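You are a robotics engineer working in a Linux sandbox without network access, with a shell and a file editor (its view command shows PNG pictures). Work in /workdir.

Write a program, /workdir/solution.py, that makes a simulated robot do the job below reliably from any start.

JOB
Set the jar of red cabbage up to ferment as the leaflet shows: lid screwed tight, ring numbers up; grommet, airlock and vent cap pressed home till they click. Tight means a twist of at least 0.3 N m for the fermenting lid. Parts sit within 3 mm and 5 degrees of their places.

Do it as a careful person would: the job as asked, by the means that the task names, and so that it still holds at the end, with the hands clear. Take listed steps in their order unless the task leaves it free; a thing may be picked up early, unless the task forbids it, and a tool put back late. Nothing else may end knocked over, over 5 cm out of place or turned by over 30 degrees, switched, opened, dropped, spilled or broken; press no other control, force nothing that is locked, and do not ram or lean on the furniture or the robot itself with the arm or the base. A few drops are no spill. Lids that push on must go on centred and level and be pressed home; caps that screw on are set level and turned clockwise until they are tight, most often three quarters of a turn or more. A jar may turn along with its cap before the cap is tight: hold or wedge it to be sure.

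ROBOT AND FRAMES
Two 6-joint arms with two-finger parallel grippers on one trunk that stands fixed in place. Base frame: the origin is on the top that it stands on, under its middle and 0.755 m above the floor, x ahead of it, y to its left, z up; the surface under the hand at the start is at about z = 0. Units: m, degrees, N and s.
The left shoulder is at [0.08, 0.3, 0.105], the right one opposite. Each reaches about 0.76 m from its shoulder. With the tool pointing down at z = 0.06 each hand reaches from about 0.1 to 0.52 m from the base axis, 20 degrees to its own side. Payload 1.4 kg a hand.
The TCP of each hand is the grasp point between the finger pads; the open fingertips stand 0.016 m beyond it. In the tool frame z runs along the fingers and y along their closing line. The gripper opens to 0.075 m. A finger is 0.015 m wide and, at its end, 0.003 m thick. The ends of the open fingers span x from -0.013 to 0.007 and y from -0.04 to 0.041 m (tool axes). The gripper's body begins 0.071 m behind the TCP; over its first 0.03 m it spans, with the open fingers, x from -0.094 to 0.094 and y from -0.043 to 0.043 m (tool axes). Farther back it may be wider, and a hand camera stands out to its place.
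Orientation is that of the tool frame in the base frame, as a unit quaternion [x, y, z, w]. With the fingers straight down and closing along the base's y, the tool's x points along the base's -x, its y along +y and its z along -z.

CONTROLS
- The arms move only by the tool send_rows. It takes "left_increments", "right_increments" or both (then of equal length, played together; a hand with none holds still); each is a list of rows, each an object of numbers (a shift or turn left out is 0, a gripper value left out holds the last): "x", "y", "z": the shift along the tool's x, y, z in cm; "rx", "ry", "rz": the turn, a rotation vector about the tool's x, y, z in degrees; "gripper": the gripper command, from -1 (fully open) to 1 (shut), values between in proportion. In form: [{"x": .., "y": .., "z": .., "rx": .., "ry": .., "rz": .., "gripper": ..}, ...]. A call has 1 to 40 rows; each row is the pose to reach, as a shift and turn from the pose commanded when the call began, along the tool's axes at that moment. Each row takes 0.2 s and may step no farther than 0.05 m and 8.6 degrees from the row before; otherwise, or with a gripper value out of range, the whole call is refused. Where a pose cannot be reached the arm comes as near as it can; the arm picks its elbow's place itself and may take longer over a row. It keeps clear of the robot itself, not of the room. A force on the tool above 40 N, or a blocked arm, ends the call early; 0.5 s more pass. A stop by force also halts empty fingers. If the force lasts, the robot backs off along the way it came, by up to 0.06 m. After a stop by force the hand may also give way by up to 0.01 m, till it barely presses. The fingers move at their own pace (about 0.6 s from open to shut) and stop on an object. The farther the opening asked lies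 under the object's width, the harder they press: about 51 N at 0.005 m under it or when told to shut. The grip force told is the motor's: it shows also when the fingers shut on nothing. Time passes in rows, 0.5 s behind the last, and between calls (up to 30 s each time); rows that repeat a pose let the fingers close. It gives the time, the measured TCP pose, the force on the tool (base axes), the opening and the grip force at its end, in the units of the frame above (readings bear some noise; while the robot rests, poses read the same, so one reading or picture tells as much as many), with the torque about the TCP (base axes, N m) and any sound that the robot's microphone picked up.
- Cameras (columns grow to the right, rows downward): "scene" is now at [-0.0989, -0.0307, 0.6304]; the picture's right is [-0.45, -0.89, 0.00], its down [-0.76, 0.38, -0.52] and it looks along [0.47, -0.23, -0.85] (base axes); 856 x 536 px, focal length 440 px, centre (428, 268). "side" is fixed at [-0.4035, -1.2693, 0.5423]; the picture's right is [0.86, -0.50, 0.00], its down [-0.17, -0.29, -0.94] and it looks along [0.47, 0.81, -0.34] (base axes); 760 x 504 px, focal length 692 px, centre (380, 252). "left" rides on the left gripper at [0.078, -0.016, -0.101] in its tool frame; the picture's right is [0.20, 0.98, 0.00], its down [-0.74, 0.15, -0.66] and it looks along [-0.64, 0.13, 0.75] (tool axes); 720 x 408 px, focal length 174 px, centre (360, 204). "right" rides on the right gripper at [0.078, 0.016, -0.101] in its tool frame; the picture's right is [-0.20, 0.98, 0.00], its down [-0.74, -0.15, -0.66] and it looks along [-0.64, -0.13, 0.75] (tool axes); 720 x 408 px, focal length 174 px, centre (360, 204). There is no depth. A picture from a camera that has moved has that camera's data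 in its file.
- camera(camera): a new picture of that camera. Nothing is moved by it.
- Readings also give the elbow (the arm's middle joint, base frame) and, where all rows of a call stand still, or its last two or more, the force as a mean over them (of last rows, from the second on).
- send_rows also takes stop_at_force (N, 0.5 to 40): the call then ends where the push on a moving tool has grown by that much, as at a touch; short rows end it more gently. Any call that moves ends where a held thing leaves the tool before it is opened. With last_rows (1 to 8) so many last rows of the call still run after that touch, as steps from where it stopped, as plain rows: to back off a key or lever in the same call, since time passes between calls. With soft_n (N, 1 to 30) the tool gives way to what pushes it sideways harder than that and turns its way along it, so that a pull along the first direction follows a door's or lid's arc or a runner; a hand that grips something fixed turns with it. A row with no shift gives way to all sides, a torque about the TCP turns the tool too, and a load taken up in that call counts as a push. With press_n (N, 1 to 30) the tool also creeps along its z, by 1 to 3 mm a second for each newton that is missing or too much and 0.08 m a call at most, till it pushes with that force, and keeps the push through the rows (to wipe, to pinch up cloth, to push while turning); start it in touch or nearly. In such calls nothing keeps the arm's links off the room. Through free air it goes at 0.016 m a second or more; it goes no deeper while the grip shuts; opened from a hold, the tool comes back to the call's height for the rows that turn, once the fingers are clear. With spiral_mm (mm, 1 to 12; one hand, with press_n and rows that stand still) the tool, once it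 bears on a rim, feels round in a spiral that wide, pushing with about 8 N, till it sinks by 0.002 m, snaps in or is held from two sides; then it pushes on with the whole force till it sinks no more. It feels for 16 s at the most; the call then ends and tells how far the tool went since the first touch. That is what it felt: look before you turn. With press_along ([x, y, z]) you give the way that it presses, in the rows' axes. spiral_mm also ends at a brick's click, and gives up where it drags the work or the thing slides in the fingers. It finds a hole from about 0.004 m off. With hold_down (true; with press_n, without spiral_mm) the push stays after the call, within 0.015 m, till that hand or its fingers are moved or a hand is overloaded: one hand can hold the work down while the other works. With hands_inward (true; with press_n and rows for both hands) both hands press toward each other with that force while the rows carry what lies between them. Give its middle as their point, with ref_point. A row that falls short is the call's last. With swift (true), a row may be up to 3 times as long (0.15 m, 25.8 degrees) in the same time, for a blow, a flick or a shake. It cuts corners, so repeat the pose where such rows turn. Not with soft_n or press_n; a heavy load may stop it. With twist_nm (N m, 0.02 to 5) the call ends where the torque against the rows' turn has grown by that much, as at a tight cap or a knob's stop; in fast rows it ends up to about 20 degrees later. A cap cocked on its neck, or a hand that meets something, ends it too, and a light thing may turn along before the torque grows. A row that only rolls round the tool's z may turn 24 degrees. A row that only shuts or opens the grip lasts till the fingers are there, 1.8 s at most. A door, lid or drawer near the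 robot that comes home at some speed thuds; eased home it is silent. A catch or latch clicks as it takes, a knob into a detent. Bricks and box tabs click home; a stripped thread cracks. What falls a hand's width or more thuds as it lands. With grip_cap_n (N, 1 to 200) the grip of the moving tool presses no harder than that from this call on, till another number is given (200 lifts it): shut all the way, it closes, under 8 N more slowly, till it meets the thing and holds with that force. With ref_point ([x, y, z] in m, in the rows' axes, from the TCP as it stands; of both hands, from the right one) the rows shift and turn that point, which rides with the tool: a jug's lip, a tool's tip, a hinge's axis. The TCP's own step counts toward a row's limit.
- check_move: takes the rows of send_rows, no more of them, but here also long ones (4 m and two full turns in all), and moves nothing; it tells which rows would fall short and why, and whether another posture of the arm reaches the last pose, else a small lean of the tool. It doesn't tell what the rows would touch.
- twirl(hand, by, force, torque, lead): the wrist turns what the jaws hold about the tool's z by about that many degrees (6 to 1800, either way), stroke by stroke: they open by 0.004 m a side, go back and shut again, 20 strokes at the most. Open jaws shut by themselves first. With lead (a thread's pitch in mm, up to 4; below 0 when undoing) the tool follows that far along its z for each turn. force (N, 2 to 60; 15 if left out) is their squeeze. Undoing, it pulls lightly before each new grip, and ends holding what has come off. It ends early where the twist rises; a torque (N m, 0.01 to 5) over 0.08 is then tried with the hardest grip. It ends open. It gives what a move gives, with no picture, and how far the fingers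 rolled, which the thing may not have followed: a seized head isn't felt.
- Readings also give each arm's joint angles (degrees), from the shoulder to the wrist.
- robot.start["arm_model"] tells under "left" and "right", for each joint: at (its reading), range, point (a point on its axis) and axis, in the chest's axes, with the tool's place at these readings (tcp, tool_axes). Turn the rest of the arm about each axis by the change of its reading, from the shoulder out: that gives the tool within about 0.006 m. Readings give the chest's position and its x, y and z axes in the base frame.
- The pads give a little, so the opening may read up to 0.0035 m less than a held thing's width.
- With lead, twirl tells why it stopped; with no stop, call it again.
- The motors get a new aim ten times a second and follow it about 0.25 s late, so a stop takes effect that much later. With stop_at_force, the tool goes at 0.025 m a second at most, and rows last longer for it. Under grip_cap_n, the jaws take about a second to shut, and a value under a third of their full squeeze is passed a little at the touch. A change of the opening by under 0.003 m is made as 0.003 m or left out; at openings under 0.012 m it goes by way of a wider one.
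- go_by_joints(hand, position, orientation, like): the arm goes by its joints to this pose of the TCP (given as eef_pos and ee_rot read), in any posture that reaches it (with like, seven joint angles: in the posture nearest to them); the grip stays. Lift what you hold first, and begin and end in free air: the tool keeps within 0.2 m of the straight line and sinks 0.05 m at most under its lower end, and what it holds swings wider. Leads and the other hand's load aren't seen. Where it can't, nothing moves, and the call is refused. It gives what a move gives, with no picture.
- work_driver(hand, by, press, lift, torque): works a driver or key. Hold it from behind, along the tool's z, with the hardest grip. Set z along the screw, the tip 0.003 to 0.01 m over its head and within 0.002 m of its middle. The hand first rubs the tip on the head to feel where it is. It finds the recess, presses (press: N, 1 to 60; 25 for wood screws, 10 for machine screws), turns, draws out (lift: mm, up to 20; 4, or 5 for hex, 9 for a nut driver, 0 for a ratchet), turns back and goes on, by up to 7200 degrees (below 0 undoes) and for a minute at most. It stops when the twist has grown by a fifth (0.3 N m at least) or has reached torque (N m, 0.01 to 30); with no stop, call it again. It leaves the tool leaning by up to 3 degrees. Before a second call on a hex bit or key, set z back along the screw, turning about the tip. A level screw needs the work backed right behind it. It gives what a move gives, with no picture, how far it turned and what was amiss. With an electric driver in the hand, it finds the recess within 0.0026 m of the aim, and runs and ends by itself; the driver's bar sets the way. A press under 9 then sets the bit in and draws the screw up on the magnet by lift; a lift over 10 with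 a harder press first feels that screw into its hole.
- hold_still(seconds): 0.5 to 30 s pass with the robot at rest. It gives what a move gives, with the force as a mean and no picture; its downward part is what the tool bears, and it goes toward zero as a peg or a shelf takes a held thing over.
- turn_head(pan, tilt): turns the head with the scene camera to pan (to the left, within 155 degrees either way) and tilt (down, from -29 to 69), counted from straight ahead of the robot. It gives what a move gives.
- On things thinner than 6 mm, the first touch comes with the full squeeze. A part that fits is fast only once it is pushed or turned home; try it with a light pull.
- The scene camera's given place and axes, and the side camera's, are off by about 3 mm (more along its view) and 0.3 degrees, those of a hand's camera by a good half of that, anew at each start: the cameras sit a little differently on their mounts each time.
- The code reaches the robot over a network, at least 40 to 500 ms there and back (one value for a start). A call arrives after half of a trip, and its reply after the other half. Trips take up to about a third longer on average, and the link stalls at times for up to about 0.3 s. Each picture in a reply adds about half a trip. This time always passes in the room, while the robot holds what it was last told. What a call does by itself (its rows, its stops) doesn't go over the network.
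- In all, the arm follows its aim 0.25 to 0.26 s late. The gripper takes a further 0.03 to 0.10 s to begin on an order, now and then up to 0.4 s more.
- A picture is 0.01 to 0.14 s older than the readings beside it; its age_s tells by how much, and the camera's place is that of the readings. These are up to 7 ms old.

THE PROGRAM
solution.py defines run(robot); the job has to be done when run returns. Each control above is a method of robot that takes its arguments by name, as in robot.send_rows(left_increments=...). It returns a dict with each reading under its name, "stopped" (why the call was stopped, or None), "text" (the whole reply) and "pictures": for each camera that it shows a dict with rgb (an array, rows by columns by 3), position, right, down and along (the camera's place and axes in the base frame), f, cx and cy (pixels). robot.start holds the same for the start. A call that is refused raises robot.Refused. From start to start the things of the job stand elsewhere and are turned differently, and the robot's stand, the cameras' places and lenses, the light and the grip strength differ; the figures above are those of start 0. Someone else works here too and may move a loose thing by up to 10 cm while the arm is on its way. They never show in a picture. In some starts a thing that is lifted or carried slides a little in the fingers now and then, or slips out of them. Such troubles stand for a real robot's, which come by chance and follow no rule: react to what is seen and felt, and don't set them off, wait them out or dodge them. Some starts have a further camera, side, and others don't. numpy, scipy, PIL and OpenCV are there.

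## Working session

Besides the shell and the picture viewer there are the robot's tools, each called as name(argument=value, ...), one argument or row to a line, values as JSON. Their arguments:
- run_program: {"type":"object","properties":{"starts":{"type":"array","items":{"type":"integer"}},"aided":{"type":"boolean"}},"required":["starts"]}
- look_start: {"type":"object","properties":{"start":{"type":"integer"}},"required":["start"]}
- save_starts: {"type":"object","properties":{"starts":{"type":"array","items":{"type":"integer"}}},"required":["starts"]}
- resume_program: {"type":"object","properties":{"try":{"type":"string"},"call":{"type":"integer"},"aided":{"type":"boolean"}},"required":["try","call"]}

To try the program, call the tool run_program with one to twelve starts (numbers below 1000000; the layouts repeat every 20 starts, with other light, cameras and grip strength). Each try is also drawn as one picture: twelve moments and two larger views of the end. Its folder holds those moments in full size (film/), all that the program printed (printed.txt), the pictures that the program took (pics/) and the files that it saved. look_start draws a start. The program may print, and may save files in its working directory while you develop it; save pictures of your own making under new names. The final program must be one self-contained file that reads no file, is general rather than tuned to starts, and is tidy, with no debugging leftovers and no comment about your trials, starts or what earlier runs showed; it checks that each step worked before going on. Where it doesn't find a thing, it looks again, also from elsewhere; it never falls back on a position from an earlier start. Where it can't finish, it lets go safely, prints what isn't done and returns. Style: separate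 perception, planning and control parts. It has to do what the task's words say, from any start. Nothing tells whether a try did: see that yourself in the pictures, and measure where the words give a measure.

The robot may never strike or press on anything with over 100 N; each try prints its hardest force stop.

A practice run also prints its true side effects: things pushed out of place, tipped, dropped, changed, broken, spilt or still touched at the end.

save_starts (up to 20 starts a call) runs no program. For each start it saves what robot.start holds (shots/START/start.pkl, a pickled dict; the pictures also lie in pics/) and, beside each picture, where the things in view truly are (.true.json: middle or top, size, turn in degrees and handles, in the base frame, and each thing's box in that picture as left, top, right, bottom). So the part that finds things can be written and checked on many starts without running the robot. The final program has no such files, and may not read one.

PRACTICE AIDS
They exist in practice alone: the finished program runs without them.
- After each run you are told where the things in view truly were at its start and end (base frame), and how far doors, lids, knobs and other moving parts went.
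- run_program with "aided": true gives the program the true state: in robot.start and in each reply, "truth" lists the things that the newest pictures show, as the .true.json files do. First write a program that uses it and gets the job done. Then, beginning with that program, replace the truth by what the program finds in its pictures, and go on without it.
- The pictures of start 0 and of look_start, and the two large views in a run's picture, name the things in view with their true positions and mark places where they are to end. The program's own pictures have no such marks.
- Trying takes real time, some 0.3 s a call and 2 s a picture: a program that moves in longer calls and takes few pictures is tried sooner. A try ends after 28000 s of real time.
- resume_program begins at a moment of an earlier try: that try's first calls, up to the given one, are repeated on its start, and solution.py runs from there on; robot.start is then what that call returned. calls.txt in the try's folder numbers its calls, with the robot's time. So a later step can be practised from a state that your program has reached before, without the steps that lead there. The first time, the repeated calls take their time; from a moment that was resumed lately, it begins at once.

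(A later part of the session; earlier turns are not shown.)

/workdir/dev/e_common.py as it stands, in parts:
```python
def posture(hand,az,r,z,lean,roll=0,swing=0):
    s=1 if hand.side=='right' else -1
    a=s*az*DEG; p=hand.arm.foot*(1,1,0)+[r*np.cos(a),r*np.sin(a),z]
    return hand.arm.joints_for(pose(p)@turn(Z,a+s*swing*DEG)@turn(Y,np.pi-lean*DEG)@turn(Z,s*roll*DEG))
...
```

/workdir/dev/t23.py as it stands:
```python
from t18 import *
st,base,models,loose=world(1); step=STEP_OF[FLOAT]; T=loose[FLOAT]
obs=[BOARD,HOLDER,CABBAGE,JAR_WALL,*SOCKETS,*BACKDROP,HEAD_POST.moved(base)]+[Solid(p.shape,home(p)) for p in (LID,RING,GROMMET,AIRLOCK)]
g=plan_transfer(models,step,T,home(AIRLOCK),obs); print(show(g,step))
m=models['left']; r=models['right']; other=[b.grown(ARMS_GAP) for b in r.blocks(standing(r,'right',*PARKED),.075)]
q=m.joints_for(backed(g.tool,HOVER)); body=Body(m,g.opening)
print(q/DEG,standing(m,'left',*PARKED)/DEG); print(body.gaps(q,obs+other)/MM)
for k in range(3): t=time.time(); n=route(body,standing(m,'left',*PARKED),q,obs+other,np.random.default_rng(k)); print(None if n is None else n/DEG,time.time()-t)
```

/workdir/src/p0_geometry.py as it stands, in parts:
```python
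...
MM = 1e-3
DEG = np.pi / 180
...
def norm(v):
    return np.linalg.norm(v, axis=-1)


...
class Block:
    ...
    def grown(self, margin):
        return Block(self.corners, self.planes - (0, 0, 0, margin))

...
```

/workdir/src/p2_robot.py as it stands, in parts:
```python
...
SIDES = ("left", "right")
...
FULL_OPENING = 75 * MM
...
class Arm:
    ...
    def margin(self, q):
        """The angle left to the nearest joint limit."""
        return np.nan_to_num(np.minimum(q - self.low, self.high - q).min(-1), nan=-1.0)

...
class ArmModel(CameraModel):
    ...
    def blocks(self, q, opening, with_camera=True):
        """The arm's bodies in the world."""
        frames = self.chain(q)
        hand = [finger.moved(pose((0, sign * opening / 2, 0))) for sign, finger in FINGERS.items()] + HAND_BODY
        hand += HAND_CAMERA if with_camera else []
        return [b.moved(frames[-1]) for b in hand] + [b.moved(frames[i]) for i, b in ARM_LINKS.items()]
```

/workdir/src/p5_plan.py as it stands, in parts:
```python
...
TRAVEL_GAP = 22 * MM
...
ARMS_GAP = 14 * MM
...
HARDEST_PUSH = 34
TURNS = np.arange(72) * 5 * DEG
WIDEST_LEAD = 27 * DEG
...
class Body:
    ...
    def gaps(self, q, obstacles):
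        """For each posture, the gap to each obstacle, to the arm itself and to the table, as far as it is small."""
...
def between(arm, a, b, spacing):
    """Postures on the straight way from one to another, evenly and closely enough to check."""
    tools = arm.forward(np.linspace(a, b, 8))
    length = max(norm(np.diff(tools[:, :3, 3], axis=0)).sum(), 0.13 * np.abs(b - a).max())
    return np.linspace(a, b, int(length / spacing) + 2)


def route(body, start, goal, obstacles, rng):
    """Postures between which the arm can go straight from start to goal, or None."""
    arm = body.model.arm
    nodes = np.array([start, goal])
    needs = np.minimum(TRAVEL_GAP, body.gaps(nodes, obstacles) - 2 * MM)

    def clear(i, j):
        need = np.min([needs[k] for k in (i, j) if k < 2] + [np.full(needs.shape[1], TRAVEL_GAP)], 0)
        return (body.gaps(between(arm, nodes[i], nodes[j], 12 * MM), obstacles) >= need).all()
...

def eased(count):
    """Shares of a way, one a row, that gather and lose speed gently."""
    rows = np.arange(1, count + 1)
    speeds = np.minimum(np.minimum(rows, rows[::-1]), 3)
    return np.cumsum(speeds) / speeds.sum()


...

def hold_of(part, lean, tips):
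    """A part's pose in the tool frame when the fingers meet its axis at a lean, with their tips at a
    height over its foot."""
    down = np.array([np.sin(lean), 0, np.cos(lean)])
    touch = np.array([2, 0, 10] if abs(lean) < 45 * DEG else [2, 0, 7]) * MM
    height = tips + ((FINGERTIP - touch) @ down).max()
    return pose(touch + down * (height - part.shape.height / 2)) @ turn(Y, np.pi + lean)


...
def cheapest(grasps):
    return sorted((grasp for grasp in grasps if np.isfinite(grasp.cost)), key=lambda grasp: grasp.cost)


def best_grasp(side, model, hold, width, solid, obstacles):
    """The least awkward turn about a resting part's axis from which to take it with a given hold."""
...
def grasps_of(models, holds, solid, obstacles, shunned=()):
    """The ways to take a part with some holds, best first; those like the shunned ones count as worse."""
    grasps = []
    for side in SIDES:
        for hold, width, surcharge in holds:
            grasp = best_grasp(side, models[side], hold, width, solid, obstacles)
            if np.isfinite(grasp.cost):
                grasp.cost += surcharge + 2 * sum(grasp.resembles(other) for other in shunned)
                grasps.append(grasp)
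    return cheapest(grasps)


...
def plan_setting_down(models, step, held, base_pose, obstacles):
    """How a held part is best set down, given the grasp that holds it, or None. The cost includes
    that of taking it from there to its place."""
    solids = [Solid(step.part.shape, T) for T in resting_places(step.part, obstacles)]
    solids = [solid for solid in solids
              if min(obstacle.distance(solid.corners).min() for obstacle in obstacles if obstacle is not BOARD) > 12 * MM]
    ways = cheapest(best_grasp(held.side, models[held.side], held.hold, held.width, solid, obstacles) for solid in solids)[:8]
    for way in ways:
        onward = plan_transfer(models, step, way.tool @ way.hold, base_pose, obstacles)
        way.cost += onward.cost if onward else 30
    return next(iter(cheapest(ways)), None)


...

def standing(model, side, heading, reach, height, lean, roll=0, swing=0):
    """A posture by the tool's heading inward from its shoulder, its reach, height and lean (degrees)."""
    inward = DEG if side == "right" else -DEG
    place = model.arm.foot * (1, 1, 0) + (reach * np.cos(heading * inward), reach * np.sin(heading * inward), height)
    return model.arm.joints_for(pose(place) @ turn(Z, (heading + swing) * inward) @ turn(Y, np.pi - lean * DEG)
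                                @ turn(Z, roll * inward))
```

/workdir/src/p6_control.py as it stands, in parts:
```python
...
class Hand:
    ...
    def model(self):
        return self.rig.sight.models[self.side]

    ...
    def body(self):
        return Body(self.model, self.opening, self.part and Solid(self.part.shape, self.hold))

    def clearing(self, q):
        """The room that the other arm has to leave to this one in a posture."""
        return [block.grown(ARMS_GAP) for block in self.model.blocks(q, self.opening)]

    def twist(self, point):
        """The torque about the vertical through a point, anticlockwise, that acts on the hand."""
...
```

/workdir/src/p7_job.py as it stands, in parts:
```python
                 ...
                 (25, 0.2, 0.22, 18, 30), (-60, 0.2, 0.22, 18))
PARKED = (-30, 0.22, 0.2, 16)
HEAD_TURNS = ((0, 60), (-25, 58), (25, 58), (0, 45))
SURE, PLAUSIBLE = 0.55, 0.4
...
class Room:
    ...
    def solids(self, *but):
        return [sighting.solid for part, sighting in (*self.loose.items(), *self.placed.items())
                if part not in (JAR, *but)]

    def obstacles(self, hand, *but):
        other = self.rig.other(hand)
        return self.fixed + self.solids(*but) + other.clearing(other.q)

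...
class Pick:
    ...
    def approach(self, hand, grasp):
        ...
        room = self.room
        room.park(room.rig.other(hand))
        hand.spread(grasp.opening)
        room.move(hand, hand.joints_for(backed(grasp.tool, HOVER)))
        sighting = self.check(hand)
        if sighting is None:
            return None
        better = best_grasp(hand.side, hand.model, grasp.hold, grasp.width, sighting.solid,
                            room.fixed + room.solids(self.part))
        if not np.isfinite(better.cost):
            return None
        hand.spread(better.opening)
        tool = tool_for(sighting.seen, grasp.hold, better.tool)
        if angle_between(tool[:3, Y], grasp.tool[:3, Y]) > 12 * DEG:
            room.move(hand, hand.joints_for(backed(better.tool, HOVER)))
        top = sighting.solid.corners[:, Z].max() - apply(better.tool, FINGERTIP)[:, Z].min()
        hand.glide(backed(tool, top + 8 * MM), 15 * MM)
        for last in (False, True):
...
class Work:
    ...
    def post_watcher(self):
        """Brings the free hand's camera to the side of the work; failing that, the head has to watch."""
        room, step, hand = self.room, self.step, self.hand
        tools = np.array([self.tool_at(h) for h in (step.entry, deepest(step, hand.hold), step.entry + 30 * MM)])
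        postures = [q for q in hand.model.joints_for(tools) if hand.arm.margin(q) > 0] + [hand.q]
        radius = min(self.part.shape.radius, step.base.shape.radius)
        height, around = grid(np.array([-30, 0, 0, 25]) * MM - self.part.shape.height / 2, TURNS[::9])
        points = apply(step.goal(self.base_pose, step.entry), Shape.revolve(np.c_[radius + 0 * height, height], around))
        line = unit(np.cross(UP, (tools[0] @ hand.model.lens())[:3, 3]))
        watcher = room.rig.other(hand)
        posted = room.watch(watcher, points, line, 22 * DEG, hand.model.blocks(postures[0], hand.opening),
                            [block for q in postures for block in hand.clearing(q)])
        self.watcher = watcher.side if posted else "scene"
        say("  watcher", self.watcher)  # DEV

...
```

```bash
cd /workdir && python3 - <<'E'
def sub(f,a,b):
    s=open(f).read(); assert s.count(a)==1,(f,a); open(f,'w').write(s.replace(a,b))
f='src/p5_plan.py'
s=open(f).read()
a,b=s.index('def route('),s.index('def eased(')
s=s[:a]+'''def waypoints(start, goal, spread, rng):
    """Postures to try on the way between two: near either with the arm raised, and at random between them."""
    ends = np.repeat([start, goal], 40, 0)
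    raised = ends - rng.uniform(0, 1, (80, 1)) * (0, 2 * spread, 0, 0, 0, 0) + rng.normal(size=(80, 6)) * spread / 3
    share = np.clip(rng.uniform(-0.3, 1.3, (240, 1)), 0, 1)
    anywhere = start + share * (goal - start) + rng.normal(size=(240, 6)) * spread * np.array([1, 1, 1, 1, 0.5, 0.5])
    return rng.permutation(np.r_[raised, anywhere])


def route(body, start, goal, obstacles, rng):
    """Postures between which the arm can go straight from start to goal, or None."""
    arm = body.model.arm
    nodes = np.array([start, goal])
    at_ends = body.gaps(nodes, obstacles) - 2 * MM

    def clear(i, j, gap):
        need = np.min([at_ends[k] for k in (i, j) if k < 2] + [np.full(at_ends.shape[1], gap)], 0)
        postures = between(arm, nodes[i], nodes[j], 12 * MM)
        return all((body.gaps(some, obstacles) >= need).all() for some in (postures[1::4], postures))

    if clear(0, 1, TRAVEL_GAP):
        return nodes
    for spread, gap in ((15, 1), (30, 1), (20, 0.8), (45, 0.8), (12, 0.6), (30, 0.6)):
        tried, gap = waypoints(start, goal, spread * DEG, rng), gap * TRAVEL_GAP
        tried = tried[arm.margin(tried) > 4 * DEG]
        nodes = np.concatenate([nodes[:2], tried[body.gaps(tried, obstacles).min(1) > gap + 5 * MM][:70]])
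        lengths = norm((nodes[:, None] - nodes) * (1, 1, 1, 0.7, 0.5, 0.3)) + 0.1
        checked = set()
        for _ in range(250):
            before = dijkstra(lengths, indices=0, return_predecessors=True)[1]
            if before[1] < 0:
                break
            way = [1]
            while way[0]:
                way.insert(0, before[way[0]])
            for i, j in zip(way, way[1:]):
                if (i, j) not in checked and not clear(i, j, gap):
                    lengths[i, j] = lengths[j, i] = np.inf
                    break
                checked.add((i, j))
            else:
                return nodes[way]
    return None


'''+s[b:]
# the parked arm as an obstacle
a=s.index('def standing(')
standing=s[a:]; s=s[:a].rstrip('\n')+'\n'
s=s.replace('def hold_of(',standing+'''

def clearing(model, q, opening=FULL_OPENING):
    """The room that the other arm has to leave to an arm in a posture."""
    return [block.grown(ARMS_GAP) for block in model.blocks(q, opening)]


def beside(models, side):
    """The room that an arm has to leave to the other one while that is parked."""
    other = SIDES[1 - SIDES.index(side)]
    return clearing(models[other], standing(models[other], other, *PARKED))


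def hold_of(''',1)
s=s.replace('TURNS = np.arange(72)','PARKED = (-30, 0.22, 0.2, 16)\nTURNS = np.arange(72)')
s=s.replace('''    for side in SIDES:
        for hold, width, surcharge in holds:
            grasp = best_grasp(side, models[side], hold, width, solid, obstacles)
''','''    for side in SIDES:
        in_the_way = obstacles + beside(models, side)
        for hold, width, surcharge in holds:
            grasp = best_grasp(side, models[side], hold, width, solid, in_the_way)
''')
s=s.replace('''    ways = cheapest(best_grasp(held.side, models[held.side], held.hold, held.width, solid, obstacles) for solid in solids)[:8]
''','''    in_the_way = obstacles + beside(models, held.side)
    ways = cheapest(best_grasp(held.side, models[held.side], held.hold, held.width, solid, in_the_way) for solid in solids)[:8]
''')
open(f,'w').write(s)
sub('src/p6_control.py','''    def clearing(self, q):
        """The room that the other arm has to leave to this one in a posture."""
        return [block.grown(ARMS_GAP) for block in self.model.blocks(q, self.opening)]

''','')
f='src/p7_job.py'
sub(f,'PARKED = (-30, 0.22, 0.2, 16)\n','')
sub(f,'other.clearing(other.q)','clearing(other.model, other.q, other.opening)')
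sub(f,'hand.clearing(q)','clearing(hand.model, q, hand.opening)')
sub(f,'''                            room.fixed + room.solids(self.part))
''','''                            room.obstacles(hand, self.part))
''')
E
python3 dev/t23.py; (for l in 1 12 6; do python3 dev/mock.py $l 0 0; done > /tmp/a.txt 2>&1 & for l in 5 8; do python3 dev/mock.py $l 1 1; done > /tmp/b.txt 2>&1; wait); grep -v '^==' /tmp/a.txt | tail -30; tail -70 /tmp/b.txt
```

```text
l  44 c4.1 o18
[-76.484 -43.26   36.169  51.87    0.328  -1.744] [  30.012 -103.714   84.816   92.889   -0.003    0.01 ]
[[30.    30.    30.    30.    30.    30.    30.    30.    25.017 30.    30.    30.    30.    30.    30.    30.    30.    16.432 30.    15.516  4.309 30.    30.    30.    30.   ]]
[[  30.012 -103.714   84.816   92.889   -0.003    0.01 ]
 [ -74.573  -75.726   61.646   84.288   -5.679   26.312]
 [ -69.367  -68.051   74.036   90.57   -23.085    3.189]
 [ -76.484  -43.26    36.169   51.87     0.328   -1.744]] 2.472364902496338
[[  30.012 -103.714   84.816   92.889   -0.003    0.01 ]
 [ -66.044  -68.462   44.713   50.64     3.639    1.029]
 [ -73.742  -44.534   38.13    55.931    3.195    1.523]
 [ -76.484  -43.26    36.169   51.87     0.328   -1.744]] 3.569267511367798
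None 5.35532283782959
TROUBLE a pose is out of the arm's reach [  0.  -0. 150.]
TROUBLE a pose is out of the arm's reach [  1.   0. 149.]
TROUBLE the lid does not get tight [ -0.  -0. 149.]
END calls 623 [0.4 0.4 0.2 0.6 0.8 0.4 0.  0.4] turn 541 snapped 3 min gap 3
36 s
TROUBLE the lid does not get tight [ -0.  -1. 150.]
TROUBLE a pose is out of the arm's reach [ -0.  -0. 149.]
END calls 575 [0.4 0.4 0.5 0.6 0.5 0.3 0.  0.1] turn 532 snapped 3 min gap 3
29 s
TROUBLE the lid does not get tight [ -0.   1. 150.]
TROUBLE a pose is out of the arm's reach [  0.  -0. 150.]
TROUBLE a pose is out of the arm's reach [ -0.   0. 149.]
  setting down at [-60. 140.  17.] [-0. -0.  1.] cost 7.3
  setting down at [-40.  200.   23.6] [ 0.9 -0.5 -0. ] cost 6.8
END calls 686 [0.4 0.4 0.3 0.6 0.5 0.2 0.  0.7] turn 531 snapped 3 min gap -0
43 s
== press plate calls 20
== stoneware weight calls 70
TROUBLE the stoneware weight is not seen in the hand [ -0.   0. 111.]
== fermenting lid calls 131
FAULT moved
TROUBLE the lid does not get tight [ -0.   0. 150.]
== day counter ring calls 349
FAULT moved
FAULT moved
== grommet calls 416
FAULT moved
== airlock calls 474
== airlock float calls 513
FAULT moved
TROUBLE the airlock float is not seen in the hand [  1.  -1. 242.]
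== vent cap calls 600
END calls 652 [0.2 0.1 0.5 0.5 0.4 0.2 0.  0.6] turn 531 snapped 3 min gap 3
44 s
== press plate calls 20
== stoneware weight calls 70
TROUBLE the stoneware weight is not seen in the hand [ -0.   0. 111.]
== fermenting lid calls 133
FAULT moved
TROUBLE the fingers did not close on the fermenting lid [ -0.   0. 150.]
TROUBLE a pose is out of the arm's reach [ -1.   0. 150.]
== day counter ring calls 337
FAULT moved
TROUBLE the day counter ring is not seen in the hand [  2.   2. 181.]
  setting down at [  0. 190.  17.] [ 0. -0.  1.] cost 4.6
FAULT moved
== grommet calls 458
== airlock calls 509
  setting down at [  20. -200.   27.] [0. 1. 0.] cost 4.5
FAULT moved
== airlock float calls 575
== vent cap calls 610
FAULT moved
FAULT moved
END calls 694 [0.2 0.1 1.2 0.7 0.3 0.4 0.  0.8] turn 539 snapped 3 min gap 3
68 s
```

```bash
cd /workdir && timeout 25 python3 dev/mock.py 1 0 0 v | awk '/^== /{on=($0 ~ "lid")} on' | cut -c1-110 | head -70
```

```text
== fermenting lid calls 99
grasp plan_transfer right lean 30 cost 3.5
  at grasp 
  at grasp 
  closed 43.0 force 0.1
  watcher left
  offset [ 0.4 -0.2 28.6] entry 2.2 tilt 0.4
  offset [-2.9 -0.9  7.5] entry 2.2 tilt 3.4
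  poised [ 0.3  0.2 -0.3 -0.1 -0.1]
  lowered [-1.  -0.3 -0. ] [ 0.   0.  -3.8] [-0.2, 0.4, 0.4]
  offset [ 0.8  0.6 -3.9] entry 2.2 tilt 0.4
  pushed 3 [-0.  -0.  -7.7] [0. 0. 0.] open 43.0 [ -1.   0. 152.]
  pushed 5 [-0.  -0.  -7.7] [0. 0. 0.] open 43.0 [ -1.   0. 152.]
  offset [-0.1  0.1 -7.3] entry 2.2 tilt 0.9
  turned 20 lag -0.0 twist 0.13 net -0.01 [-0.   0.  -7.3] [0. 0. 0.]
  turned 39 lag -0.0 twist 0.13 net 0.00 [-0.   0.  -7.5] [0. 0. 0.]
  turned 58 lag -0.0 twist 0.13 net 0.00 [-0.   0.  -7.8] [0. 0. 0.]
  turned 78 lag -0.0 twist 0.13 net 0.00 [ 0.  0. -8.] [0. 0. 0.]
  turned 97 lag -0.0 twist 0.13 net 0.00 [ 0.   0.  -8.2] [0. 0. 0.]
  turned 117 lag -0.0 twist 0.13 net 0.00 [ 0.   0.  -8.4] [0. 0. 0.]
  turned 136 lag -0.0 twist 0.13 net 0.00 [ 0.   0.  -8.7] [0. 0. 0.]
  turned 140 lag -0.0 twist 0.13 net 0.00 [ 0.   0.  -8.9] [0. 0. 0.]
  closed 43.0 force 0.1
  offset [ 0.1  0.5 -9.1] entry 2.2 tilt 1.1
  closed 43.0 force 0.1
  offset [ 0.8  1.1 -9.3] entry 2.2 tilt 1.5
  closed 43.0 force 0.1
  offset [ 0.2  0.9 -9.8] entry 2.2 tilt 1.2
  closed 43.0 force 0.1
  offset [ 0.2  0.6 -9.2] entry 2.2 tilt 0.8
TROUBLE a pose is out of the arm's reach [  0.  -0. 150.]
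grasp plan_transfer left lean 30 cost 4.4
  at grasp 
  at grasp 
  closed 43.0 force 0.1
  watcher right
  offset [ 0.1  0.1 -8.6] entry 2.2 tilt 0.8
  pushed 3 [-0.   0.  -8.7] [0. 0. 0.] open 43.0 [  0.   0. 150.]
  pushed 5 [-0.   0.  -8.7] [0. 0. 0.] open 43.0 [  0.   0. 150.]
  offset [-0.5 -0.1 -8.7] entry 2.2 tilt 0.3
  turned 20 lag -0.0 twist 0.13 net -0.01 [-0.  -0.  -8.7] [0. 0. 0.]
  turned 39 lag -0.0 twist 0.13 net 0.00 [-0.  0. -9.] [0. 0. 0.]
  turned 58 lag -0.0 twist 0.13 net 0.00 [-0.  -0.  -9.2] [0. 0. 0.]
  turned 60 lag -0.0 twist 0.13 net 0.00 [-0.  -0.  -9.4] [0. 0. 0.]
  closed 43.0 force 0.1
  offset [ 1.2 -0.1 -9.9] entry 2.2 tilt 0.6
  closed 43.0 force 0.1
  offset [-0.2 -0.4 -9.8] entry 2.2 tilt 0.5
  turned 5 lag -0.0 twist 0.13 net 0.00 [-0.  -0.  -9.8] [0. 0. 0.]
  closed 43.0 force 0.1
  offset [  0.9  -0.1 -10.7] entry 2.2 tilt 0.3
  closed 43.0 force 0.1
  offset [ 1.  -0.4 -9.6] entry 2.2 tilt 0.7
  closed 43.0 force 0.1
  offset [ 0.4 -0.3 -9.8] entry 2.2 tilt 0.7
  closed 43.0 force 0.1
  offset [  1.2  -0.4 -10.3] entry 2.2 tilt 1.3
TROUBLE a pose is out of the arm's reach [  1.   0. 149.]
grasp plan_transfer right lean 30 cost 5.8
  at grasp 
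  at grasp 
  closed 43.0 force 0.1
  watcher left
  offset [ 0.8  0.3 -9.5] entry 2.2 tilt 0.2
  pushed 3 [-0.  -0.  -9.6] [0. 0. 0.] open 43.0 [ -0.  -0. 149.]
  pushed 5 [-0.  -0.  -9.6] [0. 0. 0.] open 43.0 [ -0.  -0. 149.]
  offset [  0.4  -0.5 -10.2] entry 2.2 tilt 0.2
  turned 20 lag -0.0 twist 0.13 net -0.01 [ -0.    0.  -10.2] [0. 0. 0.]
  turned 39 lag -0.0 twist 0.13 net 0.00 [ -0.    0.  -10.4] [0. 0. 0.]
  turned 58 lag -0.0 twist 0.13 net 0.00 [ -0.    0.  -10.6] [0. 0. 0.]
```

```bash
cd /workdir && ls && wc -l src/*.py dev/*.py && cat dev/build.sh
```

```text
__pycache__
dev
kin0.py
kin1.py
pics
runs
shots
solution.py
src
start0
v
   164 src/p0_geometry.py
   145 src/p1_things.py
   108 src/p1_z_parts.py
   238 src/p2_robot.py
   266 src/p3_views.py
   299 src/p4_parts.py
   401 src/p5_plan.py
   195 src/p6_control.py
   697 src/p7_job.py
    81 dev/base0.py
    87 dev/cal1.py
    33 dev/cal2.py
    41 dev/calcol.py
    24 dev/calfin.py
    49 dev/calsec.py
    25 dev/e1.py
    33 dev/e2.py
    25 dev/e3.py
    14 dev/e4.py
    31 dev/e5.py
    17 dev/e6.py
    23 dev/e7.py
    10 dev/e8.py
     9 dev/e_common.py
   102 dev/hooks.py
    46 dev/lib.py
   100 dev/mock.py
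     0 dev/mock_more.py
    12 dev/mont.py
    12 dev/t1.py
    21 dev/t10.py
    19 dev/t11.py
     9 dev/t12.py
    26 dev/t13.py
     9 dev/t14.py
    13 dev/t15.py
     9 dev/t16.py
    13 dev/t17.py
    30 dev/t18.py
    27 dev/t19.py
    10 dev/t2.py
    29 dev/t20.py
    25 dev/t21.py
    13 dev/t22.py
     8 dev/t23.py
    29 dev/t3.py
    14 dev/t4.py
    15 dev/t5.py
    19 dev/t6.py
    14 dev/t7.py
    18 dev/t8.py
    32 dev/t9.py
    81 dev/vis0.py
  3770 total
#!/bin/bash
# build.sh [extra files]: concatenates src + extras into solution.py
cd /workdir; cat src/p*.py "$@" > solution.py; python3 -m py_compile solution.py && wc -l solution.py
```

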